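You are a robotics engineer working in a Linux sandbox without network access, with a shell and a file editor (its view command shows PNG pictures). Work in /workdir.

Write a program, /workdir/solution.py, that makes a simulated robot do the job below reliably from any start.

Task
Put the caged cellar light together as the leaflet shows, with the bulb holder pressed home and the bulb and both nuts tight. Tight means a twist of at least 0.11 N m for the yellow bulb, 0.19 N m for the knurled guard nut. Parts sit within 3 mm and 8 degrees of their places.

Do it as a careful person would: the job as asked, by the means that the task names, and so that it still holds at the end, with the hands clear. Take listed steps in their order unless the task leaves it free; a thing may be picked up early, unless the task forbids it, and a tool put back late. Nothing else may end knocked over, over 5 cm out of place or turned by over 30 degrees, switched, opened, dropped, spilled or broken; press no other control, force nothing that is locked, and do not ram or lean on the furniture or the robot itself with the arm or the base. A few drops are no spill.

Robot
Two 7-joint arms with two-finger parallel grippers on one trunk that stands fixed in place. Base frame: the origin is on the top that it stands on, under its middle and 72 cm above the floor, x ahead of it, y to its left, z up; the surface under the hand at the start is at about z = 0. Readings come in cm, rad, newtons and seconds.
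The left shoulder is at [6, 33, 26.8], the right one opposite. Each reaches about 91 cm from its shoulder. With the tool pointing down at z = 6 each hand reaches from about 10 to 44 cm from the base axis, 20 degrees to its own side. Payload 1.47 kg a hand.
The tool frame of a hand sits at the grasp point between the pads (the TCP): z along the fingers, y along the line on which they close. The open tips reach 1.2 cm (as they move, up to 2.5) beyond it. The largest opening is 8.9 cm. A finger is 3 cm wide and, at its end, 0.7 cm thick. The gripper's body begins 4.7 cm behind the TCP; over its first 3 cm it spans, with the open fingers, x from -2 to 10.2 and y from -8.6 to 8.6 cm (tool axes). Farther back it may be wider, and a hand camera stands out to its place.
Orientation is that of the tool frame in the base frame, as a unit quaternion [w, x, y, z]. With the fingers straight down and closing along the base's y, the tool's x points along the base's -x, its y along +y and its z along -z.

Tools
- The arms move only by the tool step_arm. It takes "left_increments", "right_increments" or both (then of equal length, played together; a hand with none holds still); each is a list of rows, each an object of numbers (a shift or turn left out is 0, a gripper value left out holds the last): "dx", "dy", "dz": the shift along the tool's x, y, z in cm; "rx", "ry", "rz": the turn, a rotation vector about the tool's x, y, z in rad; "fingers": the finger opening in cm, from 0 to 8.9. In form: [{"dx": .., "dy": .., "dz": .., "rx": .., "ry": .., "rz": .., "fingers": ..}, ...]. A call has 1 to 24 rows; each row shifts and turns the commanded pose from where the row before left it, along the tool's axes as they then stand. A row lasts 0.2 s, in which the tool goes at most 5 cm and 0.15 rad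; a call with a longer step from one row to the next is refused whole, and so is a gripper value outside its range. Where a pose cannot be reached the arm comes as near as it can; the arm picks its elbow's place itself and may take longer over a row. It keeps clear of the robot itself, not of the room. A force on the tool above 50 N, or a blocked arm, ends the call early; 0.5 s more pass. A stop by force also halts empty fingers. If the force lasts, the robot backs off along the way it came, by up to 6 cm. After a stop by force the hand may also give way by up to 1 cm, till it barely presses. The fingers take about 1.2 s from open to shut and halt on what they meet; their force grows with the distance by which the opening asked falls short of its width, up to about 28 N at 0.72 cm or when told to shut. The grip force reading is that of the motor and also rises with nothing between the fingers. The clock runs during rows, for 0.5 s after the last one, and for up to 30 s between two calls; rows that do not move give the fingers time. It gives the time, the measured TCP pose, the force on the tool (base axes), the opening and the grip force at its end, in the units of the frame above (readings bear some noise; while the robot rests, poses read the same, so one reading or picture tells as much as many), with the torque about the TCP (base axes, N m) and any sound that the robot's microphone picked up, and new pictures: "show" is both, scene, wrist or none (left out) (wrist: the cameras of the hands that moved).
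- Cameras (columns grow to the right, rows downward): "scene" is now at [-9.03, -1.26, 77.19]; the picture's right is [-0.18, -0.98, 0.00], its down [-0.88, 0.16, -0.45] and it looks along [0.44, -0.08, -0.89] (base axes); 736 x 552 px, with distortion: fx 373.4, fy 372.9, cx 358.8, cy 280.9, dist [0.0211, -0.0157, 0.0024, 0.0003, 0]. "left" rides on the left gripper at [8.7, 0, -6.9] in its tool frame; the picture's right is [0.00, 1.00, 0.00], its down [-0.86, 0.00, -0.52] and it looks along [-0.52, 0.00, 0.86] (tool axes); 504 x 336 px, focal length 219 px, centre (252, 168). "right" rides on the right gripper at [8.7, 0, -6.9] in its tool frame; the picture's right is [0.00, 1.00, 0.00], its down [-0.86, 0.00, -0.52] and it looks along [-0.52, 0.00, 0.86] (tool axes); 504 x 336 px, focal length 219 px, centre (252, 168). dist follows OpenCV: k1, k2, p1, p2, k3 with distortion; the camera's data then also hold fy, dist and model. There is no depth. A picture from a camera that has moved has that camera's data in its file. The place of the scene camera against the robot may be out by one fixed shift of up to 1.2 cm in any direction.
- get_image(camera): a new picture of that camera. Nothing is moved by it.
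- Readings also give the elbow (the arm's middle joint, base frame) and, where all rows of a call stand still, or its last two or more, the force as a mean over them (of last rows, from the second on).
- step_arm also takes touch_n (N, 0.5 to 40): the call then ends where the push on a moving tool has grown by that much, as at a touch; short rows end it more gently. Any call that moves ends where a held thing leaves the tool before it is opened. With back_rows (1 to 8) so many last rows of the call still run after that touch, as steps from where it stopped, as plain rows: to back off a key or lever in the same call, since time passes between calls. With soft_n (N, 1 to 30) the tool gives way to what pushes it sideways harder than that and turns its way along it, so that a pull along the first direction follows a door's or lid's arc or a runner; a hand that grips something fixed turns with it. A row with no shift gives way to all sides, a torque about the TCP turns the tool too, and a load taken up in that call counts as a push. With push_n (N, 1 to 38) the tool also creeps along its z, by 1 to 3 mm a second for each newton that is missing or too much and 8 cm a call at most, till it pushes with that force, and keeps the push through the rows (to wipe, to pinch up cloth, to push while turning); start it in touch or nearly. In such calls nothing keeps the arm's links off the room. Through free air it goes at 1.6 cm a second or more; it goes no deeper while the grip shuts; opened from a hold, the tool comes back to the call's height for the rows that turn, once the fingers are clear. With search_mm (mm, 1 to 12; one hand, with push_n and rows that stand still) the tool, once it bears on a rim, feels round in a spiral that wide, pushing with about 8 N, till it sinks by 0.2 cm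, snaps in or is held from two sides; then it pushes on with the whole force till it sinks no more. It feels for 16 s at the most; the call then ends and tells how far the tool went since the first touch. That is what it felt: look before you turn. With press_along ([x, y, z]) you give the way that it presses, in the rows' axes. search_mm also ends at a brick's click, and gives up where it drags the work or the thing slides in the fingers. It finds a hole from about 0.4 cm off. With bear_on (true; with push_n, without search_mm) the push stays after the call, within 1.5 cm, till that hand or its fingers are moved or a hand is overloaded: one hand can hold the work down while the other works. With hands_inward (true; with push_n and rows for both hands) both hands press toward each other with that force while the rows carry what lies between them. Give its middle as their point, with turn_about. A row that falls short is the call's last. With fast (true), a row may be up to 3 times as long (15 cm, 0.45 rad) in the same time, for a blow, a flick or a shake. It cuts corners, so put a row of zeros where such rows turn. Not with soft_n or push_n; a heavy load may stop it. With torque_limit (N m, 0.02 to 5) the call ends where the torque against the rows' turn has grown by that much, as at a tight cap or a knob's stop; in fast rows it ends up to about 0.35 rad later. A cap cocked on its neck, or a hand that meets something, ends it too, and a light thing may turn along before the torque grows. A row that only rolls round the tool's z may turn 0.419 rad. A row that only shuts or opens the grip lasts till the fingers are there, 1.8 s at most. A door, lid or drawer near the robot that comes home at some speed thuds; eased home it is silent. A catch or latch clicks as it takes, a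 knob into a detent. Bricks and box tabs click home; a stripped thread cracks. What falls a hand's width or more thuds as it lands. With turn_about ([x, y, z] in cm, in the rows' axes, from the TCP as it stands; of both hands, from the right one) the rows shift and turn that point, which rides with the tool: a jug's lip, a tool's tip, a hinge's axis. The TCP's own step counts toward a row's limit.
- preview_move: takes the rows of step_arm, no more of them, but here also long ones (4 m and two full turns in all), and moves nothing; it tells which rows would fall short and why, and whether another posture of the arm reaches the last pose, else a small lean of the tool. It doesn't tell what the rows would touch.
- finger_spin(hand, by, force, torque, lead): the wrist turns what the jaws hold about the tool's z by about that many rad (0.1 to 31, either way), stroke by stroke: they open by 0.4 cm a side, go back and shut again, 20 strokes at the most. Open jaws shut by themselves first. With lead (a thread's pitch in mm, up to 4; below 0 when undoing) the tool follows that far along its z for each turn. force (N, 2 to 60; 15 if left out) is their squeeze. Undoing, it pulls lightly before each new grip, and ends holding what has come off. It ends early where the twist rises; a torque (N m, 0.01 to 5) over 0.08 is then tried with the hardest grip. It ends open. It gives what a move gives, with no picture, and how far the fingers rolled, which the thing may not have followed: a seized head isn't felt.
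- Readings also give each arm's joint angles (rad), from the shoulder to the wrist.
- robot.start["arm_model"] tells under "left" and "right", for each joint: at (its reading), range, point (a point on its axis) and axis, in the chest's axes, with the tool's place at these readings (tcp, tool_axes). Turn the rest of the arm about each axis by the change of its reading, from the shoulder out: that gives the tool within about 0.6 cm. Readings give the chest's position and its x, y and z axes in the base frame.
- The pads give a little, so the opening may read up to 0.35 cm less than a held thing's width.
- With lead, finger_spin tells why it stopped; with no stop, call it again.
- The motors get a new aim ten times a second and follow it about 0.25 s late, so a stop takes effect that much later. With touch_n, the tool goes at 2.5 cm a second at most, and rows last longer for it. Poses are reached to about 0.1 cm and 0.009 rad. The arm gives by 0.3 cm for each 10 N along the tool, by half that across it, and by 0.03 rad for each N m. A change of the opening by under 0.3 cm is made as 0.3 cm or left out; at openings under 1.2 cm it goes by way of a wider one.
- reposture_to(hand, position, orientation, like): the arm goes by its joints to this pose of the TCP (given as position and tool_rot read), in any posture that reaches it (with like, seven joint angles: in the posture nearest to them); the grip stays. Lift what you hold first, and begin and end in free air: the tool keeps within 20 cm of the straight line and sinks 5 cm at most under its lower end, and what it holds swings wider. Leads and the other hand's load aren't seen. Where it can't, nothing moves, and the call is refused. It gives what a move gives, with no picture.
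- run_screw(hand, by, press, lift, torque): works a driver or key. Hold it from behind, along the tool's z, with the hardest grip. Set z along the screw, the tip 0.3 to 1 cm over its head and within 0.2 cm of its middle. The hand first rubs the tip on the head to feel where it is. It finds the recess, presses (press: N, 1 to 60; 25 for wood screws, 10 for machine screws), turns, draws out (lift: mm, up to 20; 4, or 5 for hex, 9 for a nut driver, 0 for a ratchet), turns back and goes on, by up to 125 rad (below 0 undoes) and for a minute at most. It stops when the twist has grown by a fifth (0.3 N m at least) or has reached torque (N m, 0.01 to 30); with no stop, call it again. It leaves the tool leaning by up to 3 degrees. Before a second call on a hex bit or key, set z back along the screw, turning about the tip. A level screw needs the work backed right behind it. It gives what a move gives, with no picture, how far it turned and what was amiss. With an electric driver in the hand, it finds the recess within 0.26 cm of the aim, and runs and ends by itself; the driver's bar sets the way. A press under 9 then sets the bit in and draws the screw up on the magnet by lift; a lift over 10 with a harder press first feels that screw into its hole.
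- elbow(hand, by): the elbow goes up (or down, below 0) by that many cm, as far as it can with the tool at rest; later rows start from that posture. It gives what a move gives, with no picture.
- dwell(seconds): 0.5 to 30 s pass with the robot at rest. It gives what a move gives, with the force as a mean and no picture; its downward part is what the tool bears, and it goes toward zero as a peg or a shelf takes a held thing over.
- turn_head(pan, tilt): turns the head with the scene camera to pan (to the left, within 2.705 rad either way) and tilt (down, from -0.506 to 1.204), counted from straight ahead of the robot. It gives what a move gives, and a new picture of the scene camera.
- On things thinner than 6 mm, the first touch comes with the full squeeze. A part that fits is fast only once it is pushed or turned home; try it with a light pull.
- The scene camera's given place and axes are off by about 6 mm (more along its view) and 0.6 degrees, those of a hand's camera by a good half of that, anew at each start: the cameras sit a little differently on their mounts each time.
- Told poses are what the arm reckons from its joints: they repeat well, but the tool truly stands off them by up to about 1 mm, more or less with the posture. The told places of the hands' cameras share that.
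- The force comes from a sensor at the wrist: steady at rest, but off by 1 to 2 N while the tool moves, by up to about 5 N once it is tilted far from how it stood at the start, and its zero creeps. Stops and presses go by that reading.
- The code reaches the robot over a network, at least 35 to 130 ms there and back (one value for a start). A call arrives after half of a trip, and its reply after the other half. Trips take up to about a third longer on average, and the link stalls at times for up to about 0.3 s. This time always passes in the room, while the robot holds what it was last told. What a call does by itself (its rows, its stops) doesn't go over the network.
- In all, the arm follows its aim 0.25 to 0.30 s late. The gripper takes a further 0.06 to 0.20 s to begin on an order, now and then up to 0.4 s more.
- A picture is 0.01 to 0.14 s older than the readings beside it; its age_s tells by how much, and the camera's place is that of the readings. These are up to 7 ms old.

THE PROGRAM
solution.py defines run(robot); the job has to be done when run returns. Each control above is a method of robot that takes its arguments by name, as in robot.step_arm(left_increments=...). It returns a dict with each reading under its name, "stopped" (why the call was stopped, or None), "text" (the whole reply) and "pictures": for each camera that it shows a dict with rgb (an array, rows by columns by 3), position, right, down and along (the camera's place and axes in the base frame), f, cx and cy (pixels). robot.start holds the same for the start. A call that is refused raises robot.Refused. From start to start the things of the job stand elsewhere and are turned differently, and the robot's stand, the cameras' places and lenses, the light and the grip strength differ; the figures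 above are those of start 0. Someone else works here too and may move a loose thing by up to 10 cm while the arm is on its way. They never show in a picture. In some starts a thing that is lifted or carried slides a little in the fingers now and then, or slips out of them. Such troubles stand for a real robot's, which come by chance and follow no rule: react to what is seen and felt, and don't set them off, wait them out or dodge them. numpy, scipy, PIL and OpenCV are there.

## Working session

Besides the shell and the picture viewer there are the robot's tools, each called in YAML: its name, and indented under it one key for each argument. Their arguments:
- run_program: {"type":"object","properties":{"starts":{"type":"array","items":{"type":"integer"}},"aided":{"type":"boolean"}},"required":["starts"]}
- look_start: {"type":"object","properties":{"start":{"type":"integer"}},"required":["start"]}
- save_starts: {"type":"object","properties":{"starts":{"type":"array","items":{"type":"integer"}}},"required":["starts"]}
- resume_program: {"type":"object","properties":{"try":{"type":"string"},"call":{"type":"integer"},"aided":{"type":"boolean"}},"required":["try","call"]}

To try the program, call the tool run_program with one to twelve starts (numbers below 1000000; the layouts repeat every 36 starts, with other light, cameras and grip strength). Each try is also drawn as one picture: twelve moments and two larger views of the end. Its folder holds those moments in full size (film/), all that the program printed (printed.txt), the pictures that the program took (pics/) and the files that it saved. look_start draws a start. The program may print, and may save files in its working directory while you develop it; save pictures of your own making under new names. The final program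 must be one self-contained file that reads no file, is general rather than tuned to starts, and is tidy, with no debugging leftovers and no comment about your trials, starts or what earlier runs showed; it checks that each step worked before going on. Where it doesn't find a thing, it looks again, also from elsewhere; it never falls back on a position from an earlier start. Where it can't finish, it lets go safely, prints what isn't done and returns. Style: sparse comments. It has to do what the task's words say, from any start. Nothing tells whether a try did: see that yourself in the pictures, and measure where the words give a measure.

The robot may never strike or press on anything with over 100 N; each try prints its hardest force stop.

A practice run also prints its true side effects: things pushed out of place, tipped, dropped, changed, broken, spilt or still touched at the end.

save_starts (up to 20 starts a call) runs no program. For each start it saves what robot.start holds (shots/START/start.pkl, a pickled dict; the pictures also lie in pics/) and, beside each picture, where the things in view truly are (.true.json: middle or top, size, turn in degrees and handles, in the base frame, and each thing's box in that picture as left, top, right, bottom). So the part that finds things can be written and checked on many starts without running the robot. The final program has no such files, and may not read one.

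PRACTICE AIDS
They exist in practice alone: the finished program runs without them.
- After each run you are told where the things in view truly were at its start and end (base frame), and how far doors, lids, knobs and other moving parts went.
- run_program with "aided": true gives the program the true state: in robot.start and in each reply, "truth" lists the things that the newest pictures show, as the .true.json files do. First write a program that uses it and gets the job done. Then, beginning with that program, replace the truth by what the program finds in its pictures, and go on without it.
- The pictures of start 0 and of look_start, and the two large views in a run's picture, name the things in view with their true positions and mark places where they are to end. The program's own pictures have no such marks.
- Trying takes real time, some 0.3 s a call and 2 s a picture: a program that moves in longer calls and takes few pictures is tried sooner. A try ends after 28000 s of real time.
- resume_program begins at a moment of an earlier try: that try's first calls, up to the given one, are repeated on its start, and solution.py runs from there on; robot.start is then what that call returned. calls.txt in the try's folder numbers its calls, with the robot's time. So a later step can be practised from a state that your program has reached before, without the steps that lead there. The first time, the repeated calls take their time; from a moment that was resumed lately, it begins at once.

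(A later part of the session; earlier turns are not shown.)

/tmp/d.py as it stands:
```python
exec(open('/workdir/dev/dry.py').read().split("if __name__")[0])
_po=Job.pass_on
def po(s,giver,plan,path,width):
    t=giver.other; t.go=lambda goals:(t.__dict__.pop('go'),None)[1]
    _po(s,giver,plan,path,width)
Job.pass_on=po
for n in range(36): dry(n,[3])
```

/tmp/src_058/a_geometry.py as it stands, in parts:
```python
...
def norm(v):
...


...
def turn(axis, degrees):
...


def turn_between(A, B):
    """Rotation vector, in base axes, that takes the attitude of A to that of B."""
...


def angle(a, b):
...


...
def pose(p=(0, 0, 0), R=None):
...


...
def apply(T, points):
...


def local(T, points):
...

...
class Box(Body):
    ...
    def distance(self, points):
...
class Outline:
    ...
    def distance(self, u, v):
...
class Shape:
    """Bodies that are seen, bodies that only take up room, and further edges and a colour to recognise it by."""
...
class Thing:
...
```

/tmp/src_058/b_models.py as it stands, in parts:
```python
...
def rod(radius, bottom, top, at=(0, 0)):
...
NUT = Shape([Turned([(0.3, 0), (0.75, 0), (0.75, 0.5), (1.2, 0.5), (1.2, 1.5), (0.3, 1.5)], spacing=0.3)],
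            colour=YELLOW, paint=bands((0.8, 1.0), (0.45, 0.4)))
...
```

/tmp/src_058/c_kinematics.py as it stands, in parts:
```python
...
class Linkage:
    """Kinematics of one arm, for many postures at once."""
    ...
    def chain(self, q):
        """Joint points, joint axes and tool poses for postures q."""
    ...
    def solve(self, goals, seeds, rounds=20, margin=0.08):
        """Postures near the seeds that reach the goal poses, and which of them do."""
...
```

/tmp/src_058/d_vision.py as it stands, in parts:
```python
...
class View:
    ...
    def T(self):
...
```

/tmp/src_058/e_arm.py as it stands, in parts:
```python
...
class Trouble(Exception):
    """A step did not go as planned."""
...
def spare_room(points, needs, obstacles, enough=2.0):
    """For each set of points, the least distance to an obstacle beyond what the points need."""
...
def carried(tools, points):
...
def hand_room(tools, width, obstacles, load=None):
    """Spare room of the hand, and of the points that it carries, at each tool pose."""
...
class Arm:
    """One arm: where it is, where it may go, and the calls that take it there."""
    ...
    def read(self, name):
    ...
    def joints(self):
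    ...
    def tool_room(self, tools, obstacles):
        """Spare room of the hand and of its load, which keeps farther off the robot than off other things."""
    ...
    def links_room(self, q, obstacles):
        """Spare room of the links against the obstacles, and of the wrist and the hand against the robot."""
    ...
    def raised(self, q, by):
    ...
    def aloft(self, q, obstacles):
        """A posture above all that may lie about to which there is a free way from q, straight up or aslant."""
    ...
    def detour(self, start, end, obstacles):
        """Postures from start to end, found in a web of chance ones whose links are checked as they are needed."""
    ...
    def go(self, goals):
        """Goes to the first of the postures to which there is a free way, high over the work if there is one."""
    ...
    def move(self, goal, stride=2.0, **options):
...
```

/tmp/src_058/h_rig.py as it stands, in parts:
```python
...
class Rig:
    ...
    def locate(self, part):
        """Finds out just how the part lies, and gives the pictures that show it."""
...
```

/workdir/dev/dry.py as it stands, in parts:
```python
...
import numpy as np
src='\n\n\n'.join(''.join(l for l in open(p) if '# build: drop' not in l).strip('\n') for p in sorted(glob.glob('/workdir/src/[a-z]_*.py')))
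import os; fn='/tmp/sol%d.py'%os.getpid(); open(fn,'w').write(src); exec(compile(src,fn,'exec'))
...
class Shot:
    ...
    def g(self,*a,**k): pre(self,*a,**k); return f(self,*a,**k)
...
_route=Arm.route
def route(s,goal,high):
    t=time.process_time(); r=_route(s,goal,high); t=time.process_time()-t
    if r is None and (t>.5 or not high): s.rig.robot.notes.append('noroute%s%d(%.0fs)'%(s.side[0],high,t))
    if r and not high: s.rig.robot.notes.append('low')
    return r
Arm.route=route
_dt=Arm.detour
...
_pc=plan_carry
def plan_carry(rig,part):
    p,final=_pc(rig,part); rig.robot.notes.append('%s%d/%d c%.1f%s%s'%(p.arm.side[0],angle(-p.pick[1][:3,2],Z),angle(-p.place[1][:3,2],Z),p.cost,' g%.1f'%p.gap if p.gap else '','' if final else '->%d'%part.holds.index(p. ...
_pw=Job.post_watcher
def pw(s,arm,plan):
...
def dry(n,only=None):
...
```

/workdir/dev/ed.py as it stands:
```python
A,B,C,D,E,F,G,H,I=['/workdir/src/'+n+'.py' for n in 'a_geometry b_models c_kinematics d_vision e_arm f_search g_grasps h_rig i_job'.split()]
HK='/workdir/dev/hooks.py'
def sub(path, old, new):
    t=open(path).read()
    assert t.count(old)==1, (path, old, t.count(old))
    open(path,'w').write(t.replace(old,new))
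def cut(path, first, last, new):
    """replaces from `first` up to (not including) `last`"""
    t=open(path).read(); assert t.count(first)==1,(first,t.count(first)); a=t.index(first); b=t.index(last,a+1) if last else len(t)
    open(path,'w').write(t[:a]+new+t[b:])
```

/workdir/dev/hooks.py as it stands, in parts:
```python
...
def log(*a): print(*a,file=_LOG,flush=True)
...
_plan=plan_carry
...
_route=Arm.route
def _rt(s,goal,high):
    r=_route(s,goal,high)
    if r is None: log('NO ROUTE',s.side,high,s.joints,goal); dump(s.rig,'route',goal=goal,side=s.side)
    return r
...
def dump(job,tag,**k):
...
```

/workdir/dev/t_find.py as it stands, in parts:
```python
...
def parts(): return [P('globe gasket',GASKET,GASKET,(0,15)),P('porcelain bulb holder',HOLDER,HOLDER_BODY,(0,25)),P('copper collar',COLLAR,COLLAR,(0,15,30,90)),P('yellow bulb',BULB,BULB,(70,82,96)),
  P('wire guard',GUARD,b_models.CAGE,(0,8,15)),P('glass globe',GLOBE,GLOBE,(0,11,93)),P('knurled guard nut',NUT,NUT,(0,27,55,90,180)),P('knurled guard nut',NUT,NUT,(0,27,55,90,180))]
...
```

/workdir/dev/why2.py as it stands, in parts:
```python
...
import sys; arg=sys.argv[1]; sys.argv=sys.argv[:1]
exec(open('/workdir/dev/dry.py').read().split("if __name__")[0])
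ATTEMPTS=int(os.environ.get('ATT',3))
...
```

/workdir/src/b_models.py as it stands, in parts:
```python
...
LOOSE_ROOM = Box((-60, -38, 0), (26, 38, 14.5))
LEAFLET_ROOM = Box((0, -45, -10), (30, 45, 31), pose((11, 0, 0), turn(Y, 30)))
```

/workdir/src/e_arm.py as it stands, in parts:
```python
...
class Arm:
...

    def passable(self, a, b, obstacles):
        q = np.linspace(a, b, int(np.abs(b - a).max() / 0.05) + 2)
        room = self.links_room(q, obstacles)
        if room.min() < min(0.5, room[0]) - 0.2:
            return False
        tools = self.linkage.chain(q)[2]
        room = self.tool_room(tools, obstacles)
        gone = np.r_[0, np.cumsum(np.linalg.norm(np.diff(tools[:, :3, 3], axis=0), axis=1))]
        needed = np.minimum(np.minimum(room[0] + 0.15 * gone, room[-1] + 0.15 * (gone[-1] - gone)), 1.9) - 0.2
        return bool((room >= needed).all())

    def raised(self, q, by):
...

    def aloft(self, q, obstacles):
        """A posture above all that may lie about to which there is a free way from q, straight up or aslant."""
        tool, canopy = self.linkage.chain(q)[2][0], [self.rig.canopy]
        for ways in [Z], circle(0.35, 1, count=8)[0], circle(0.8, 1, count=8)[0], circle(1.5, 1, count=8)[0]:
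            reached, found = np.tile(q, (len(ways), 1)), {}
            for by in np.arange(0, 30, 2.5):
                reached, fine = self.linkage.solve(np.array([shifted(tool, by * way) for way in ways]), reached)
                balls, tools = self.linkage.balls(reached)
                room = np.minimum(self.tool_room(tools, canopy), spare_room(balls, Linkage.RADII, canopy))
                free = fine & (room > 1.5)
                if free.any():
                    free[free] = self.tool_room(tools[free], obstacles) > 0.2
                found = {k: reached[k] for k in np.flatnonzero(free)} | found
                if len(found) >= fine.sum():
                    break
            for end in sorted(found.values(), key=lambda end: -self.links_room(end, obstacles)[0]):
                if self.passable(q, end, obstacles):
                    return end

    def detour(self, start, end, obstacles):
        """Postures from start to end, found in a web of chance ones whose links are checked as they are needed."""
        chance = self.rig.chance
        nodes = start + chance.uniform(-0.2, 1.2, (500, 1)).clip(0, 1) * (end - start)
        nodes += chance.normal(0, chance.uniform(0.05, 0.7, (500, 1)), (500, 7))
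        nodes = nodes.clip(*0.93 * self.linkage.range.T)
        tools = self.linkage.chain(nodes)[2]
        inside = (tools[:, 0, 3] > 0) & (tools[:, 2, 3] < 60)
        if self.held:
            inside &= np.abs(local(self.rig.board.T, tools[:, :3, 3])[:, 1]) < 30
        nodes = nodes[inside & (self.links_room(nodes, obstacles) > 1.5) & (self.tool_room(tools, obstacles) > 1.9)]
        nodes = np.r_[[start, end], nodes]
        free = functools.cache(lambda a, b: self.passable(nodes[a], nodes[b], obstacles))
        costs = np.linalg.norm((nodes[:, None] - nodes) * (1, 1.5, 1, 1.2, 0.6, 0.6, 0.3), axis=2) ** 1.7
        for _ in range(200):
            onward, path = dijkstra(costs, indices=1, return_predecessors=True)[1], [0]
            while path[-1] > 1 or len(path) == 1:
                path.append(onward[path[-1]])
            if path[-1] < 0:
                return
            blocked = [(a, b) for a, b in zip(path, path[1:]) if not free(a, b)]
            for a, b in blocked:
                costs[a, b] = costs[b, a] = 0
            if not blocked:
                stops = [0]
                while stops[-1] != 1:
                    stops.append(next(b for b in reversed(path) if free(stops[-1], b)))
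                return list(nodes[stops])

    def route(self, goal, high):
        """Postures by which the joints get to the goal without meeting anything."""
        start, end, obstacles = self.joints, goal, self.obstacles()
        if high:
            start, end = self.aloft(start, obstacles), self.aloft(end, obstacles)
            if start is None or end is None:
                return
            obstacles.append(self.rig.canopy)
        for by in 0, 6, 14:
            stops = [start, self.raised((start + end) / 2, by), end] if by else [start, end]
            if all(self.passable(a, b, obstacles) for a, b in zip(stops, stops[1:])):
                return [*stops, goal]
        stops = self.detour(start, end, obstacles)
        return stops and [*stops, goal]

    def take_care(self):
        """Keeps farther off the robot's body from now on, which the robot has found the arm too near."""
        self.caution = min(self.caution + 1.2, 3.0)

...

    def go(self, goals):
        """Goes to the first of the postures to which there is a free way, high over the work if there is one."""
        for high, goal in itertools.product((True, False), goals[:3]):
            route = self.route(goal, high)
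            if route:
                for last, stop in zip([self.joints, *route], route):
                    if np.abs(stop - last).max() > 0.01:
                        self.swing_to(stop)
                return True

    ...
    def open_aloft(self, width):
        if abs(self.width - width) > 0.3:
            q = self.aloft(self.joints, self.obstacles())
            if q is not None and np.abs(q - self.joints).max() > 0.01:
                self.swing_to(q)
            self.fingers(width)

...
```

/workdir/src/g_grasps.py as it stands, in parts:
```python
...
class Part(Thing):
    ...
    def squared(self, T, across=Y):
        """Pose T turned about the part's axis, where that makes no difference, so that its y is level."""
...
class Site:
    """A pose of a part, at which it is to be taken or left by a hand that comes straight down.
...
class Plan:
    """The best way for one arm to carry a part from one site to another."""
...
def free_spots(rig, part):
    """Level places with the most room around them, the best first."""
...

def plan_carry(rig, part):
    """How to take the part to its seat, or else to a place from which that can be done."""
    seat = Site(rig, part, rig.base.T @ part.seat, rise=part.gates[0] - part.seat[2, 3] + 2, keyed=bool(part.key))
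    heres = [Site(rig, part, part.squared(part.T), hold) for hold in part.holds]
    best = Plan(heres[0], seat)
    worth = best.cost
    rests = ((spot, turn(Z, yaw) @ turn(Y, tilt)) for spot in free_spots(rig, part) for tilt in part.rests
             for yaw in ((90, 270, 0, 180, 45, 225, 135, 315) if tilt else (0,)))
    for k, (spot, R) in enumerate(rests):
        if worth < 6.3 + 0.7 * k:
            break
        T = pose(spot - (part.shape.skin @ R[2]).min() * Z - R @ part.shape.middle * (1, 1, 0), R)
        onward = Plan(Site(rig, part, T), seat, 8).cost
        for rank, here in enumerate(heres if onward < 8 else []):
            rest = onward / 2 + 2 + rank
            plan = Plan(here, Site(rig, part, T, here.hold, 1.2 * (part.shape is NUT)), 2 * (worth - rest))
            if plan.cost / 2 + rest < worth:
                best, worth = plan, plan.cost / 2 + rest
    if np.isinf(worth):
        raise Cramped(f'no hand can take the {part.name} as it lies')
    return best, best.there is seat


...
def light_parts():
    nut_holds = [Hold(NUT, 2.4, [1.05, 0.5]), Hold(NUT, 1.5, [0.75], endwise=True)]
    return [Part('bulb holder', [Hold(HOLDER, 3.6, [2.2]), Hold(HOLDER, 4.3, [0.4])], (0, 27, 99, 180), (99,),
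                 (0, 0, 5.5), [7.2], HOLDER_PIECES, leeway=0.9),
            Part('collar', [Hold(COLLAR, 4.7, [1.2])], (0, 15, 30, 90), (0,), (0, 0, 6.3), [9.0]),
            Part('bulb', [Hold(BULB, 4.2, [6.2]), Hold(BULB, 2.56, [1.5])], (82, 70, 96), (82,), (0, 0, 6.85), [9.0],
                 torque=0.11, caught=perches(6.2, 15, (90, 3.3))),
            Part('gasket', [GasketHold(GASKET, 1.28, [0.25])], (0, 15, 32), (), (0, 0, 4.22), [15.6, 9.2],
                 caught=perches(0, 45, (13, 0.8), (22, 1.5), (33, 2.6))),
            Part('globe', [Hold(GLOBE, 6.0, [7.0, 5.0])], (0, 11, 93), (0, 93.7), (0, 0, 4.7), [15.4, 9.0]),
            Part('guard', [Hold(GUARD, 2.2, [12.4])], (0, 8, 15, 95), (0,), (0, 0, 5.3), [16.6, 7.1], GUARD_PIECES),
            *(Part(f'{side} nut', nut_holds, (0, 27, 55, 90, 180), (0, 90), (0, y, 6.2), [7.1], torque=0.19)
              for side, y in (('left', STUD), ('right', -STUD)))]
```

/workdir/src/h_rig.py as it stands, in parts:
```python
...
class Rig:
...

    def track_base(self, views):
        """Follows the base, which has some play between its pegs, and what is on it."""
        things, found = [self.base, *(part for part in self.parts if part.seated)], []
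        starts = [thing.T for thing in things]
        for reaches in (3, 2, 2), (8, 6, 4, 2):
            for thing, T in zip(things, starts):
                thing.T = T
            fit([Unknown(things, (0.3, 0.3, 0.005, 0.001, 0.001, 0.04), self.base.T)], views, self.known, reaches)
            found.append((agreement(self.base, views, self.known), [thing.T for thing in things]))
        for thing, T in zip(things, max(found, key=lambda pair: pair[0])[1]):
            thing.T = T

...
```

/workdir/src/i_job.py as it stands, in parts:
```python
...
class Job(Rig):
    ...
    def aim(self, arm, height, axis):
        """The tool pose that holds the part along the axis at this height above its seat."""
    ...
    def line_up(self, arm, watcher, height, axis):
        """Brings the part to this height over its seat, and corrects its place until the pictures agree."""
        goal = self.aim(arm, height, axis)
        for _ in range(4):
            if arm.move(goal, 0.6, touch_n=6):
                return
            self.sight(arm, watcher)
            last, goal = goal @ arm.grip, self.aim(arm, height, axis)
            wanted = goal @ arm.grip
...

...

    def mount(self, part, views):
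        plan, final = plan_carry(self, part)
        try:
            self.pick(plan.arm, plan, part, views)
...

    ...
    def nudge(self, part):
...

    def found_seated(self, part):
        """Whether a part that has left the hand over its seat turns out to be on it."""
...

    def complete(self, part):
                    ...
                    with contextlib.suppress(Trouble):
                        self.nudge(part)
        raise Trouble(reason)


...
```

```bash
cd /workdir && cat > /tmp/e2.py <<'EOF'
exec(open('/workdir/dev/ed.py').read())
# low carry
sub(E,"""        tools = self.linkage.chain(q)[2]
        room = self.tool_room(tools, obstacles)
        gone =""","""        tools = self.linkage.chain(q)[2]
        outward = np.abs(local(self.rig.board.T, tools[:, :3, 3])[:, 1]) if self.held else [0]
        if max(outward) > max(outward[0], outward[-1], 28) + 2:
            return False
        room = self.tool_room(tools, obstacles)
        gone =""")
sub(E,"""        if self.held:
            inside &= np.abs(local(self.rig.board.T, tools[:, :3, 3])[:, 1]) < 30
""","""        if self.held:
            inside &= np.abs(local(self.rig.board.T, tools[:, :3, 3])[:, 1]) < 30
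""")
sub(E,"""    def aloft(self, q, obstacles):
        \"\"\"A posture above all that may lie about to which there is a free way from q, straight up or aslant.\"\"\"
        tool, canopy = self.linkage.chain(q)[2][0], [self.rig.canopy]
""","""    def aloft(self, q, obstacles, canopy):
        \"\"\"A posture above the canopy to which there is a free way from q, straight up or aslant.\"\"\"
        tool = self.linkage.chain(q)[2][0]
""")
sub(E,"np.minimum(self.tool_room(tools, canopy), spare_room(balls, Linkage.RADII, canopy))","np.minimum(self.tool_room(tools, [canopy]), spare_room(balls, Linkage.RADII, [canopy]))")
cut(E,"    def route(self, goal, high):","    def take_care",'''    def route(self, goal, canopy, roundabout):
        """Postures by which the joints get to the goal without meeting anything, above the canopy if one is given."""
        start, end, obstacles = self.joints, goal, self.obstacles()
        if canopy:
            start, end = self.aloft(start, obstacles, canopy), self.aloft(end, obstacles, canopy)
            if start is None or end is None:
                return
            obstacles.append(canopy)
        for by in 0, 3, 6, 14:
            stops = [start, self.raised((start + end) / 2, by), end] if by else [start, end]
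            if all(self.passable(a, b, obstacles) for a, b in zip(stops, stops[1:])):
                return [*stops, goal]
        stops = roundabout and self.detour(start, end, obstacles)
        return stops and [*stops, goal]

''')
cut(E,"    def go(self, goals):","            if route:",'''    def go(self, goals):
        """Goes to the first of the postures to which there is a free way, over the loose things if there is one."""
        ways = [(goal, canopy, True) for canopy in (self.rig.canopy, None) for goal in goals[:3]]
        for way in [(goals[0], self.rig.low_canopy(), False), *ways] if self.held else ways:
            route = self.route(*way)
''')
sub(E,"q = self.aloft(self.joints, self.obstacles())","q = self.aloft(self.joints, self.obstacles(), self.rig.canopy)")
sub(H,"""    def track_base(self, views):""","""    def low_canopy(self):
        \"\"\"The least room that loose parts may take up if they are moved; a load that falls from low stays near.\"\"\"
        if self.leaflet.T is None or any(part.T is None for part in self.loose):
            return self.canopy
        tall = [rod(13, 0, 14.5, local(self.board.T, part.middle)[:2]) for part in self.loose if part.size > 5]
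        return Thing(Shape(hull=[LOW_ROOM, *tall]), self.board.T)

    def track_base(self, views):""")
sub(B,"LEAFLET_ROOM =","LOW_ROOM = Box((-60, -38, 0), (26, 38, 5.4))\nLEAFLET_ROOM =")
# cramped
cut(G,"def plan_carry(rig, part):","    rests = (",'''def plan_carry(rig, part, aside=False):
    """How to take the part to its seat, or else, and always if it is to go `aside`, to a place that leads there."""
    seat = Site(rig, part, rig.base.T @ part.seat, rise=part.gates[0] - part.seat[2, 3] + 2, keyed=bool(part.key))
    heres = [Site(rig, part, part.squared(part.T), hold) for hold in part.holds]
    best = Plan(heres[0], seat, 0 if aside else np.inf)
    worth = best.cost
''')
sub(I,"""    def mount(self, part, views):
        plan, final = plan_carry(self, part)
""","""    def mount(self, part, views, aside=False):
        plan, final = plan_carry(self, part, aside)
""")
sub(I,"""    def found_seated(self, part):""","""    def make_room(self, part):
        \"\"\"Pushes a part out of a tight place; where that cannot be done, its nearest neighbour is carried off.\"\"\"
        skin = apply(part.T, part.core.skin)
        neighbours = [p for p in self.loose if p is not part and p.T is not None and p.rests]
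        try:
            self.nudge(part)
        except Trouble:
            nearest = min(neighbours, key=lambda p: p.distance(skin, 20).min(), default=None)
            if nearest:
                self.mount(nearest, self.locate(nearest), aside=True)

    def found_seated(self, part):""")
sub(I,"                        self.nudge(part)\n        raise","                        self.make_room(part)\n        raise")
# turned too far
sub(I,"""        goal = self.aim(arm, height, axis)
        for _ in range(4):
            if arm.move(goal, 0.6, touch_n=6):
""","""        goal = self.aim(arm, height, axis)
        for _ in range(4):
            if norm(turn_between(arm.pose, goal)) > 0.2 and not arm.can_follow([goal, self.aim(arm, 0, axis)]):
                raise Trouble(f'the {arm.held.name} has turned too far in the hand')
            if arm.move(goal, 0.6, touch_n=6):
""")
sub(E,"""    def passable(self, a, b, obstacles):""","""    def can_follow(self, path):
        \"\"\"Whether the hand can go through these poses from the posture that it is in.\"\"\"
        q, fine = self.linkage.solve(np.array(path), np.tile(self.joints, (len(path), 1)))
        room = np.minimum(self.links_room(q, self.obstacles()), hand_room(np.array(path), self.width, self.obstacles()))
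        return fine.all() and room.min() > -0.1

    def passable(self, a, b, obstacles):""")
sub(HK,"""def plan_carry(rig,part):
    dump(rig,'plan',part=rig.parts.index(part))
    p,final=_plan(rig,part)""","""def plan_carry(rig,part,aside=False):
    dump(rig,'plan',part=rig.parts.index(part))
    p,final=_plan(rig,part,aside)""")
sub(HK,"""def _rt(s,goal,high):
    r=_route(s,goal,high)
    if r is None: log('NO ROUTE',s.side,high,s.joints,goal); dump""","""def _rt(s,goal,high,ro):
    r=_route(s,goal,high,ro)
    if r is None and not ro: log('no low way')
    if r is None and ro: log('NO ROUTE',s.side,bool(high),s.joints,goal); dump""")
D='/workdir/dev/dry.py'
cut(D,"def route(s,goal,high):","Arm.route=route","""def route(s,goal,high,ro):
    t=time.process_time(); r=_route(s,goal,high,ro); t=time.process_time()-t
    if r is None and ro and (t>.5 or not high): s.rig.robot.notes.append('noroute%s%d(%.0fs)'%(s.side[0],bool(high),t))
    if r and not high: s.rig.robot.notes.append('low')
    if r and s.held:
        qs=np.concatenate([np.linspace(a,b,10) for a,b in zip([s.joints,*r],r)]); tools=s.linkage.chain(qs)[2]; p=carried(tools,s.load)
        z=p[:,:,2].min(1); d=np.linalg.norm(np.diff(tools[:,:3,3],axis=0),axis=1)
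        s.rig.robot.notes.append('%s%.0f/%.0f/%.0f'%('H' if ro else 'L',(z[1:]*d).sum()/d.sum(),z.max(),d.sum()))
    return r
""")
sub(D,"""def plan_carry(rig,part):
    p,final=_pc(rig,part)""","""def plan_carry(rig,part,aside=False):
    p,final=_pc(rig,part,aside)""")
EOF
python /tmp/e2.py && export OMP_NUM_THREADS=1 OPENBLAS_NUM_THREADS=1 && (python dev/dry.py 1 28 > /tmp/d1.txt & python dev/dry.py 24 16 > /tmp/d2.txt; wait; cat /tmp/d1.txt /tmp/d2.txt)
```

```text
1 ho[r0/0 c0.7 L14/18/29 w28,35,85 7s] co[r25/45 c4.4 L14/19/36 w25,59,160 4s] bu[r31/53 c4.1 L13/16/39 w24,37,149 r120 9s] ga[L21/26/39 det3 w28,46,131 2s] gl[r10/0 c0.3 L13/17/21 w30,34,99 4s] gu[l0/0 c1.4 L15/19/30 det1*2 w30,32,29 3s] le[r14/15 c3.4 H17/22/58 w32,34,20 r90 12s] ri[l15/14 c4.3 L11/15/20 detX norouter1(1s) w32,34,19 l90 10s] t549 n323 p111 cpu52
28 ho[r0/0 c1.0 L8/8/16 det1 w28,35,90 det2 6s] co[r0/0 c1.1 L10/11/21 w28,37,79 3s] bu[l16/7 c6.6->1 det1 L9/11/18 det3 det2*3 r51/29 c3.9 H18/23/68 w33,35,45 r120 19s] ga[L22/28/39 det3 w28,46,91 det1 2s] gl[det1*3 l36/72 c10.7->0 detX*6 noroutel0(1s)*6 det3 low*2 links -0.4 H20/29/109 swing room -0.4 det2*2 l0/0 c1.1 L13/17/25 w30,34,155 24s] gu[l16/0 c1.3 L14/19/32 w26,34,105 2s] le[r14/15 c2.7 H15/17/48 w27,34,99 r90 10s] ri[r29/29 c5.0 L9/9/30 det1*2 w27,34,75 det3 l90 13s] t685 n395 p120 cpu79
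24 ho[r0/0 c0.9 L12/16/25 det2*2 w28,35,89 7s] co[r0/0 c1.5 L14/17/24 w33,25,79 4s] bu[r38/45 c2.8 L11/14/26 det1*2 w24,37,155 r120 8s] ga[L22/27/38 det3 w28,46,91 det1 3s] gl[det1 l0/0 c0.8 L14/17/20 w28,45,10 5s] gu[l7/0 c1.2 L15/19/32 det1*2 w26,34,64 2s] le[l45/45 c8.2 g1.1->0 L9/11/24 r44/45 c5.0 det1*3 L10/11/18 w27,34,90 r90 23s] ri[r15/14 c3.2 H15/20/38 w27,34,179 l90 8s] t624 n358 p116 cpu62
16 ho[r0/0 c1.0 H15/18/36 det1*2 w28,35,89 6s] co[r0/15 c2.2 L14/18/25 det1 w29,59,170 4s] bu[r29/17 c8.8->0 L24/34/86 det1 det2*2 detX*3 norouter1(1s)*3 l37/44 c3.9 L16/22/37 w33,24,74 l120 21s] ga[det1 L20/26/39 det3 w28,46,99 2s] gl[r11/0 c0.3 L15/18/25 w30,34,99 4s] gu[l9/0 c1.2 L15/19/28 w30,32,80 1s] le[r15/15 c3.6 H17/23/48 w32,34,20 r90 11s] ri[r15/14 c3.4 L9/9/24 w27,34,179 l90 11s] t630 n361 p116 cpu61
```

```bash
cd /workdir && cat > /tmp/e3.py <<'EOF'
exec(open('/workdir/dev/ed.py').read())
sub(G,"(0, 11, 93), (0, 93.7),","(0, 11, 93), (93.7, 0),")
sub(G,"""    rests = ((spot, turn(Z, yaw) @ turn(Y, tilt)) for spot in free_spots(rig, part) for tilt in part.rests
""","""    tilts = sorted(part.rests, key=lambda tilt: aside * abs(tilt - angle(part.axis, Z)))
    rests = ((spot, turn(Z, yaw) @ turn(Y, tilt)) for spot in free_spots(rig, part) for tilt in tilts
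""")
sub(E,"""        for by in 0, 3, 6, 14:
            stops = [start, self.raised((start + end) / 2, by), end] if by else [start, end]
""","""        for share, by in (0, 0), (0.5, 3), (0.5, 6), (1, 6), (1, 12), (0.5, 14):
            stops = [start, self.raised(start + share * (end - start), by), end] if by else [start, end]
""")
EOF
python /tmp/e3.py && export OMP_NUM_THREADS=1 OPENBLAS_NUM_THREADS=1 && (python dev/dry.py 1 28 4 > /tmp/d1.txt & python dev/dry.py 24 16 33 > /tmp/d2.txt; wait; cat /tmp/d1.txt /tmp/d2.txt)
```

```text
1 ho[r0/0 c0.7 L14/18/29 w28,35,85 6s] co[r25/45 c4.4 L14/19/36 w25,59,160 5s] bu[r31/53 c4.1 L13/16/39 w24,37,149 r120 7s] ga[L21/26/39 w28,46,131 1s] gl[r10/0 c0.3 L13/17/21 w30,34,99 4s] gu[l0/0 c1.4 L15/19/30 w30,32,29 det1 2s] le[r14/15 c3.4 H17/22/58 w32,34,20 r90 11s] ri[l15/14 c4.3 L11/15/20 detX norouter1(1s) w32,34,19 l90 10s] t551 n325 p111 cpu48
28 ho[r0/0 c1.0 L8/8/16 det1 w28,35,90 det2 6s] co[r0/0 c1.1 L10/11/21 w28,37,79 2s] bu[l16/7 c6.6->1 det1 L9/11/18 det3 det2*3 r51/29 c3.9 H18/23/68 w33,35,45 r120 18s] ga[L22/28/39 det3 w28,46,91 det1 2s] gl[det1 l30/3 c7.7->0 detX(2s)*3 noroutel0(2s)*3 !left noway*4 l27/29 c6.3->0 L10/14/16 l27/29 c7.2->0 L11/16/21 FAILED 44s] gu[l16/0 c1.3 L14/19/32 w26,34,105 2s] le[r14/15 c2.7 H15/17/48 w27,34,99 r90 9s] ri[r29/29 c5.0 L9/9/30 det1*2 w27,34,75 det2 l90 10s] t660 n388 p114 cpu94
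4 ho[r0/0 c1.1 L8/8/16 w28,35,90 5s] co[r21/29 c4.3 L11/11/29 det3 w25,49,170 det2 6s] bu[r17/9 c5.0->1 L16/20/77 det1*3 det2 r20/61 c3.6 L16/19/54 w33,35,50 r120 13s] ga[L20/26/32 w28,46,115 1s] gl[r0/0 c1.1 H16/18/42 w31,44,50 4s] gu[r0/0 c1.7 L15/19/27 det4 w31,43,69 det3 3s] le[r15/15 c3.8 H18/23/66 w32,34,50 r90 9s] ri[l44/14 c6.2 det3*2 low*2 H16/23/65 w27,34,179 r60 10s] t614 n368 p116 cpu53
24 ho[r0/0 c0.9 L12/16/25 det2*2 w28,35,89 8s] co[r0/0 c1.5 L14/17/24 w33,25,79 4s] bu[r38/45 c2.8 L11/14/26 det1*2 w24,37,155 r120 7s] ga[L22/27/38 det3 w28,46,91 det1 3s] gl[det1 l0/0 c0.8 L14/17/20 w28,45,10 5s] gu[l7/0 c1.2 L15/19/32 w26,34,64 det1 2s] le[l45/45 c8.2 g1.1->0 L9/11/24 r44/45 c5.0 det1*2 L10/11/18 w27,34,90 r90 21s] ri[r15/14 c3.2 H15/20/38 w27,34,179 l90 8s] t628 n363 p116 cpu61
16 ho[r0/0 c1.0 H15/18/36 det1*2 w28,35,89 5s] co[r0/15 c2.2 L14/18/25 det1 w29,59,170 3s] bu[r29/17 c8.8->0 L24/34/86 det1 det2*2 detX*3 norouter1(1s)*3 l37/44 c3.9 L14/22/40 w33,24,74 l120 21s] ga[det1 L20/26/39 det3 w28,46,99 3s] gl[r11/0 c0.3 L15/18/25 w30,34,99 4s] gu[l9/0 c1.2 L15/19/28 w30,32,80 1s] le[r15/15 c3.6 H17/23/48 w32,34,20 r90 11s] ri[r15/14 c3.4 L9/9/24 w27,34,179 l90 9s] t633 n366 p116 cpu58
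33 ho[r0/0 c0.8 L12/16/25 w28,35,139 5s] co[r29/29 c3.8 L15/19/31 w28,37,95 5s] bu[r31/54 c4.0 L12/16/42 det1*2 w33,24,94 r120 8s] ga[L21/26/43 det2 w28,46,115 2s] gl[l10/0 c1.3 L14/17/21 w30,34,90 5s] gu[l8/0 c1.6 L15/19/35 w26,34,164 2s] le[r30/30 c4.1 H16/19/42 w27,34,64 det1 r90 9s] ri[det2 r14/14 c3.4 L9/9/28 w27,34,179 r75 10s] t542 n317 p111 cpu46
```

```bash
cd /workdir && cat > /tmp/e4.py <<'EOF'
exec(open('/workdir/dev/ed.py').read())
sub(E,"""        outward = np.abs(local(self.rig.board.T, tools[:, :3, 3])[:, 1]) if self.held else [0]
        if max(outward) > max(outward[0], outward[-1], 28) + 2:
            return False
""","""        toward_edge = -local(self.rig.board.T, tools[:, :3, 3])[:, 1]
        if self.held and toward_edge.max() > max(toward_edge[0], toward_edge[-1], 28) + 2:
            return False
""")
EOF
python /tmp/e4.py && export OMP_NUM_THREADS=1 OPENBLAS_NUM_THREADS=1 && cat > /tmp/t3.py <<'EOF'
import sys; sys.argv=['x']; __name__='m'
exec(open('/workdir/dev/dry.py').read())
_p=Arm.passable
def pp(s,a,b,ob):
    r=_p(s,a,b,ob)
    if s.held and s.held.shape is NUT:
        q=np.linspace(a,b,12); tools=s.linkage.chain(q)[2]
        print('  pass',r,tools[0,:3,3],tools[-1,:3,3],'links',s.links_room(q,ob).min().round(1),'tool',s.tool_room(tools,ob).round(1),(b-a).round(1))
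    return r
Arm.passable=pp
dry(1,[6])
EOF
(python /tmp/t3.py > /tmp/d1.txt & python dev/dry.py 28:4 28  > /tmp/d2.txt; wait; cat /tmp/d1.txt /tmp/d2.txt)
```

```text
  pass True [ 27.74 -38.2   10.13] [ 27.74 -38.2   10.13] links 4.0 tool [2. 2. 2. 2. 2. 2. 2. 2. 2. 2. 2. 2.] [0. 0. 0. 0. 0. 0. 0.]
  pass True [31.51 -3.39 12.04] [31.51 -3.39 12.04] links 4.0 tool [1. 1. 1. 1. 1. 1. 1. 1. 1. 1. 1. 1.] [0. 0. 0. 0. 0. 0. 0.]
  pass False [ 27.74 -38.2   10.13] [31.51 -3.39 12.04] links 4.0 tool [ 1.8  2.   2.   2.   2.   2.   2.  -0.9 -1.7 -3.  -1.3  1. ] [ 1.2  0.6 -0.  -0.6 -0.3  0.  -0.2]
  pass True [ 27.74 -38.2   10.13] [ 35.01 -23.42  15.13] links 4.0 tool [1.8 2.  2.  2.  2.  2.  2.  2.  2.  2.  2.  2. ] [ 0.6  0.2 -0.  -0.3 -0.1  0.1 -0.1]
  pass False [ 35.01 -23.42  15.13] [31.51 -3.39 12.04] links 4.0 tool [ 2.   2.   1.9  0.7 -0.4 -1.3 -2.9 -3.1 -2.4 -1.3 -0.5  1. ] [ 0.6  0.3 -0.  -0.3 -0.2 -0.1 -0.1]
  pass True [ 27.74 -38.2   10.13] [ 35.01 -23.42  18.13] links 4.0 tool [1.8 2.  2.  2.  2.  2.  2.  2.  2.  2.  2.  2. ] [ 0.6  0.2 -0.  -0.4 -0.1  0.2 -0.1]
  pass False [ 35.01 -23.42  18.13] [31.51 -3.39 12.04] links 4.0 tool [ 2.   2.   2.   2.   0.4 -0.9 -2.2 -2.7 -2.4 -1.2 -0.5  1. ] [ 0.6  0.4  0.  -0.2 -0.2 -0.2 -0.1]
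  pass False [ 27.74 -38.2   10.13] [31.51 -3.39 18.03] links 4.0 tool [ 1.8  2.   2.   2.   2.   2.   2.   1.4 -1.3 -2.2 -1.2  1.3] [ 1.2  0.5 -0.  -0.7 -0.3  0.2 -0.2]
  pass False [ 27.74 -38.2   10.13] [31.51 -3.39 24.04] links 4.0 tool [1.8 2.  2.  2.  2.  2.  2.  2.  1.2 1.1 2.  2. ] [ 1.2  0.4 -0.  -0.8 -0.3  0.4 -0.2]
  pass True [ 27.74 -38.2   10.13] [ 35.01 -23.42  26.14] links 4.0 tool [1.8 2.  2.  2.  2.  2.  2.  2.  2.  2.  2.  2. ] [ 0.6  0.1 -0.  -0.6 -0.1  0.5 -0.1]
  pass False [ 35.01 -23.42  26.14] [31.51 -3.39 12.04] links 4.0 tool [ 2.   2.   2.   2.   2.   1.7 -0.1 -1.3 -1.9 -0.9 -0.3  1. ] [ 0.6  0.5  0.  -0.  -0.2 -0.4 -0.1]
  pass True [ 27.74 -38.2   10.13] [ 27.74 -38.2   20.12] links 4.0 tool [2. 2. 2. 2. 2. 2. 2. 2. 2. 2. 2. 2.] [-0.  -0.2 -0.1 -0.2 -0.   0.4  0. ]
  pass False [31.51 -3.39 12.04] [31.51 -3.39 19.54] links 4.0 tool [1.  1.1 1.1 1.2 1.2 1.2 1.2 1.2 1.3 1.4 1.7 2. ] [-0.  -0.1  0.  -0.1  0.   0.2 -0. ]
  pass True [31.51 -3.39 12.04] [33.93 -2.38 19.54] links 4.0 tool [1.  1.3 1.5 1.6 1.8 2.  2.  2.  2.  2.  2.  2. ] [-0.  -0.  -0.  -0.2  0.   0.2 -0. ]
  pass False [ 27.74 -38.2   20.12] [33.93 -2.38 19.54] links 3.5 tool [2.  2.  2.  2.  2.  2.  2.  2.  2.  1.3 2.  2. ] [ 1.2  0.7  0.  -0.6 -0.3 -0.1 -0.2]
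  pass True [ 27.74 -38.2   20.12] [ 36.25 -24.15  24.53] links 3.5 tool [2. 2. 2. 2. 2. 2. 2. 2. 2. 2. 2. 2.] [ 0.6  0.3  0.  -0.4 -0.1  0.  -0.1]
  pass True [ 36.25 -24.15  24.53] [33.93 -2.38 19.54] links 3.5 tool [2. 2. 2. 2. 2. 2. 2. 2. 2. 2. 2. 2.] [ 0.6  0.4  0.  -0.2 -0.1 -0.1 -0.1]
1 le[r14/15 c3.4 H17/22/58 w32,34,20 r90 11s] t75 n47 p13 cpu11
28 gl[l27/29 c6.3->0*2 !left noway*3 L10/14/16*2 l30/3 c8.3->0 detX(2s) noroutel0(2s) det2 low*2 detX*2 noroutel0(1s)*2 det1 H14/18/55 FAILED 44s] t141 n73 p12 cpu45
28 ho[r0/0 c1.0 L8/8/16 det1 w28,35,90 det2 5s] co[r0/0 c1.1 L10/11/21 w28,37,79 2s] bu[l16/7 c6.6->1 det1 L9/11/18 det3 det2*3 r51/29 c3.9 H18/23/68 w33,35,45 r120 19s] ga[L22/28/39 det3 w28,46,91 det1 2s] gl[det1 l30/3 c7.7->0 detX(2s)*3 noroutel0(2s)*3 !left noway*4 l27/29 c6.3->0 L10/14/16 l27/29 c7.2->0 L11/16/21 FAILED 42s] gu[l16/0 c1.3 L14/19/32 w26,34,105 2s] le[r14/15 c2.7 H15/17/48 w27,34,99 r90 9s] ri[r29/29 c5.0 L9/9/30 det1*2 w27,34,75 det2 l90 9s] t660 n388 p114 cpu93
```

```bash
cd /workdir && cat > /tmp/e5.py <<'EOF'
exec(open('/workdir/dev/ed.py').read())
cut(E,"    def route(self, goal, canopy, roundabout):","    def take_care",'''    def route(self, goal, canopies):
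        """Postures that lead to the goal without meeting anything: over the first canopy, and down from any."""
        obstacles = self.obstacles()
        start = self.aloft(self.joints, obstacles, canopies[0]) if canopies else self.joints
        ends = [self.aloft(goal, obstacles, canopy) for canopy in canopies] or [goal]
        ends, obstacles = [end for end in ends if end is not None], obstacles + canopies[:1]
        if start is None or not ends:
            return
        for by, end in itertools.product((0, 3, 6, 14), ends):
            stops = [start, self.raised((start + end) / 2, by), end] if by else [start, end]
            if all(self.passable(a, b, obstacles) for a, b in zip(stops, stops[1:])):
                return [*stops, goal]
        stops = len(canopies) < 2 and self.detour(start, ends[0], obstacles)
        return stops and [*stops, goal]

''')
cut(E,"        ways = [(goal, canopy, True)","            if route:",'''        high = self.rig.canopy
        ways = [(goal, canopies) for canopies in ([high], []) for goal in goals[:3]]
        for way in [(goals[0], [self.rig.low_canopy(), high]), *ways] if self.held else ways:
            route = self.route(*way)
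''')
sub(HK,"""def _rt(s,goal,high,ro):
    r=_route(s,goal,high,ro)
    if r is None and not ro:""","""def _rt(s,goal,high):
    r=_route(s,goal,high); ro=len(high)<2
    if not r and not ro:""")
D='/workdir/dev/dry.py'
sub(D,"""def route(s,goal,high,ro):
    t=time.process_time(); r=_route(s,goal,high,ro);""","""def route(s,goal,high):
    ro=len(high)<2; t=time.process_time(); r=_route(s,goal,high);""")
EOF
python /tmp/e5.py && export OMP_NUM_THREADS=1 OPENBLAS_NUM_THREADS=1 && sed -e "s#/workdir/src/#/tmp/src_058/#" -e "s/_pc(rig,part,aside)/_pc(rig,part)/" -e "s/ro=len(high)<2;/ro=True;/" dev/dry.py > /tmp/dry_old.py && ls /tmp/src_058 && (python /tmp/dry_old.py 28:4 28 > /tmp/d1.txt & python dev/dry.py 1:67 4:67 16:67 24:67 33:67  > /tmp/d2.txt; wait; cat /tmp/d1.txt /tmp/d2.txt)
```

```text
a_geometry.py
b_models.py
c_kinematics.py
d_vision.py
e_arm.py
f_search.py
g_grasps.py
h_rig.py
i_job.py
28 gl[l27/29 c6.3->0*2 !left noway*3 H11/16/21*2 l30/3 c8.3->0 detX(2s) noroutel0(2s) det2 low*2 detX*2 noroutel0(1s)*2 det1 H14/18/55 FAILED 45s] t142 n73 p12 cpu45
28 ho[r0/0 c1.0 H15/18/36 det1 w28,35,90 det2 6s] co[r0/0 c1.1 H16/22/37 w28,37,79 3s] bu[l16/7 c6.6->1 det1 H13/18/32 det3 det2*3 r51/29 c3.9 H18/23/68 w33,35,45 r120 18s] ga[H22/28/39 det3 w28,46,91 det1 2s] gl[det1 l30/3 c7.7->0 detX(2s)*3 noroutel0(2s)*3 !left noway*4 l27/29 c6.3->0 H11/16/21 l27/29 c7.2->0 H12/18/28 FAILED 45s] gu[l16/0 c1.3 H18/23/39 w26,34,105 2s] le[r14/15 c2.7 H15/17/48 w27,34,99 r90 9s] ri[r29/29 c5.0 H17/23/45 det1*2 w27,34,75 det2 l90 10s] t665 n392 p114 cpu96
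1 le[r14/15 c3.4 L18/27/58 w32,34,20 r90 11s] ri[l15/14 c4.3 L12/17/24 detX norouter1(1s) w32,34,19 l90 10s] t150 n90 p26 cpu21
4 le[r15/15 c4.0 L19/28/66 det2 w32,34,15 det1 r90 9s] ri[l44/14 c6.2 det3*2 low*2 H16/19/47 w27,34,179 r60 10s] t165 n98 p26 cpu20
16 le[r15/15 c3.6 H17/23/48 w32,34,20 r90 11s] ri[r15/14 c3.4 L9/9/24 w27,34,179 l90 9s] t171 n96 p26 cpu21
24 le[l45/45 c8.2 g1.1->0 L9/11/24 r44/45 c5.0 det1*2 L14/19/31 w27,34,90 det2 r90 21s] ri[r15/14 c3.2 L15/20/36 w27,34,179 l90 8s] t220 n126 p31 cpu29
33 le[r30/30 c4.1 L14/19/36 det1*2 w27,34,64 r90 9s] ri[det2 r14/14 c3.4 L9/9/28 w27,34,179 r75 10s] t150 n89 p26 cpu19
```

```bash
cd /workdir && export OMP_NUM_THREADS=1 OPENBLAS_NUM_THREADS=1 && cat > /tmp/t3.py <<'EOF'
import sys; sys.argv=['x']; __name__='m'
exec(open('/workdir/dev/dry.py').read())
ATTEMPTS=6
_r2=Arm.route
def rr(s,goal,can):
    r=_r2(s,goal,can)
    if s.held:
        ob=s.obstacles(); g=s.linkage.chain(goal)[2]
        print(' route',s.side,len(can),bool(r),'from',s.joints,s.pose[:3,3],'room',s.links_room(s.joints[None],ob),s.tool_room(s.pose[None],ob),'to',goal,g[0,:3,3],s.links_room(goal[None],ob),s.tool_room(g,ob),
          [(s.aloft(s.joints,ob,c) is not None,s.aloft(goal,ob,c) is not None) for c in can])
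    return r
Arm.route=rr
_pc2=plan_carry
def plan_carry(rig,part,aside=False):
    p,f=_pc2(rig,part); print('PLAN',p.arm.side,part.middle,part.axis,'->',p.there.T[:3,3],p.there.T[:3,2],f,'board',rig.board.T[:3,3]); return p,f
dry(28,[4])
EOF
python /tmp/t3.py
```

```text
PLAN left [7.67 7.79 3.26] [-1.   -0.05 -0.05] -> [  2.65 -15.12   3.52] [ 1.    0.   -0.06] False board [26.23 -6.12 -0.01]
 route left 2 True from [ 0.91 -0.38  0.19  2.82  0.61  1.   -2.42] [ 9.65  7.9  10.01] room [4.] [-0.69] to [ 0.91 -0.38  0.19  2.82  0.61  1.   -2.42] [ 9.65  7.9  10.01] [4.] [-0.69] [(True, True), (True, True)]
PLAN left [7.67 7.79 3.26] [-1.   -0.05 -0.05] -> [  2.65 -15.12   3.52] [ 1.    0.   -0.06] False board [26.23 -6.12 -0.01]
 route left 2 True from [ 0.91 -0.38  0.19  2.82  0.61  1.   -2.42] [ 9.65  7.9  10.01] room [4.] [-0.69] to [ 0.91 -0.38  0.19  2.82  0.61  1.   -2.42] [ 9.65  7.9  10.01] [4.] [-0.69] [(True, True), (True, True)]
PLAN left [7.67 7.8  3.26] [-1.   -0.05 -0.05] -> [  2.65 -15.12   3.52] [ 1.    0.   -0.06] False board [26.23 -6.12 -0.01]
 route left 2 False from [ 1.22 -0.59  0.2   2.94 -2.69 -0.28  1.05] [ 6.17  8.48 10.51] room [0.42] [-0.68] to [ 1.01  0.24  0.47  2.15 -0.06  0.78  1.52] [  9.73 -15.11  10.6 ] [4.] [2.] [(True, True), (False, True)]
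 route left 1 False from [ 1.22 -0.59  0.2   2.94 -2.69 -0.28  1.05] [ 6.17  8.48 10.51] room [0.42] [-0.68] to [ 1.01  0.24  0.47  2.15 -0.06  0.78  1.52] [  9.73 -15.11  10.6 ] [4.] [2.] [(False, True)]
 route left 1 False from [ 1.22 -0.59  0.2   2.94 -2.69 -0.28  1.05] [ 6.17  8.48 10.51] room [0.42] [-0.68] to [ 1.57  0.21 -0.1   2.15  0.12  0.79  1.38] [  9.73 -15.12  10.6 ] [3.25] [2.] [(False, True)]
 route left 0 False from [ 1.22 -0.59  0.2   2.94 -2.69 -0.28  1.05] [ 6.17  8.48 10.51] room [0.42] [-0.68] to [ 1.01  0.24  0.47  2.15 -0.06  0.78  1.52] [  9.73 -15.11  10.6 ] [4.] [2.] []
 route left 0 False from [ 1.22 -0.59  0.2   2.94 -2.69 -0.28  1.05] [ 6.17  8.48 10.51] room [0.42] [-0.68] to [ 1.57  0.21 -0.1   2.15  0.12  0.79  1.38] [  9.73 -15.12  10.6 ] [3.25] [2.] []
 route left 2 False from [ 1.11 -0.62  0.09  2.75 -2.79 -0.51  0.98] [10.27  6.79 17.17] room [0.33] [1.] to [ 1.01  0.24  0.47  2.15 -0.06  0.78  1.52] [  9.73 -15.11  10.6 ] [4.] [2.] [(False, True), (False, True)]
 route left 1 False from [ 1.11 -0.62  0.09  2.75 -2.79 -0.51  0.98] [10.27  6.79 17.17] room [0.33] [1.] to [ 1.01  0.24  0.47  2.15 -0.06  0.78  1.52] [  9.73 -15.11  10.6 ] [4.] [2.] [(False, True)]
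 route left 1 False from [ 1.11 -0.62  0.09  2.75 -2.79 -0.51  0.98] [10.27  6.79 17.17] room [0.33] [1.] to [ 1.57  0.21 -0.1   2.15  0.12  0.79  1.38] [  9.73 -15.12  10.6 ] [3.25] [2.] [(False, True)]
 route left 0 True from [ 1.11 -0.62  0.09  2.75 -2.79 -0.51  0.98] [10.27  6.79 17.17] room [0.33] [1.] to [ 1.01  0.24  0.47  2.15 -0.06  0.78  1.52] [  9.73 -15.11  10.6 ] [4.] [2.] []
PLAN left [  8.23 -15.12   3.16] [ 1.   -0.   -0.06] -> [26.22 -6.08  4.72] [-0.  0.  1.] True board [26.23 -6.12 -0.01]
 route left 2 True from [ 0.68  0.47  0.6   2.    0.47  1.02 -2.19] [ 10.   -15.11   9.52] room [4.] [2.] to [0.19 0.49 0.69 1.64 0.41 1.75 0.86] [26.69 -6.07 24.76] [4.] [2.] [(True, True), (True, True)]
28 gl[l27/29 c6.3->0*2 !left noway*2 L10/14/16*2 l30/3 c8.3->0 detX(2s) noroutel0(2s) det2 low*2 detX*2 noroutel0(1s)*2 det1*2 H14/18/55 l39/53 c4.1 L15/18/28 w36,42,79 62s] t214 n108 p24 cpu63
```

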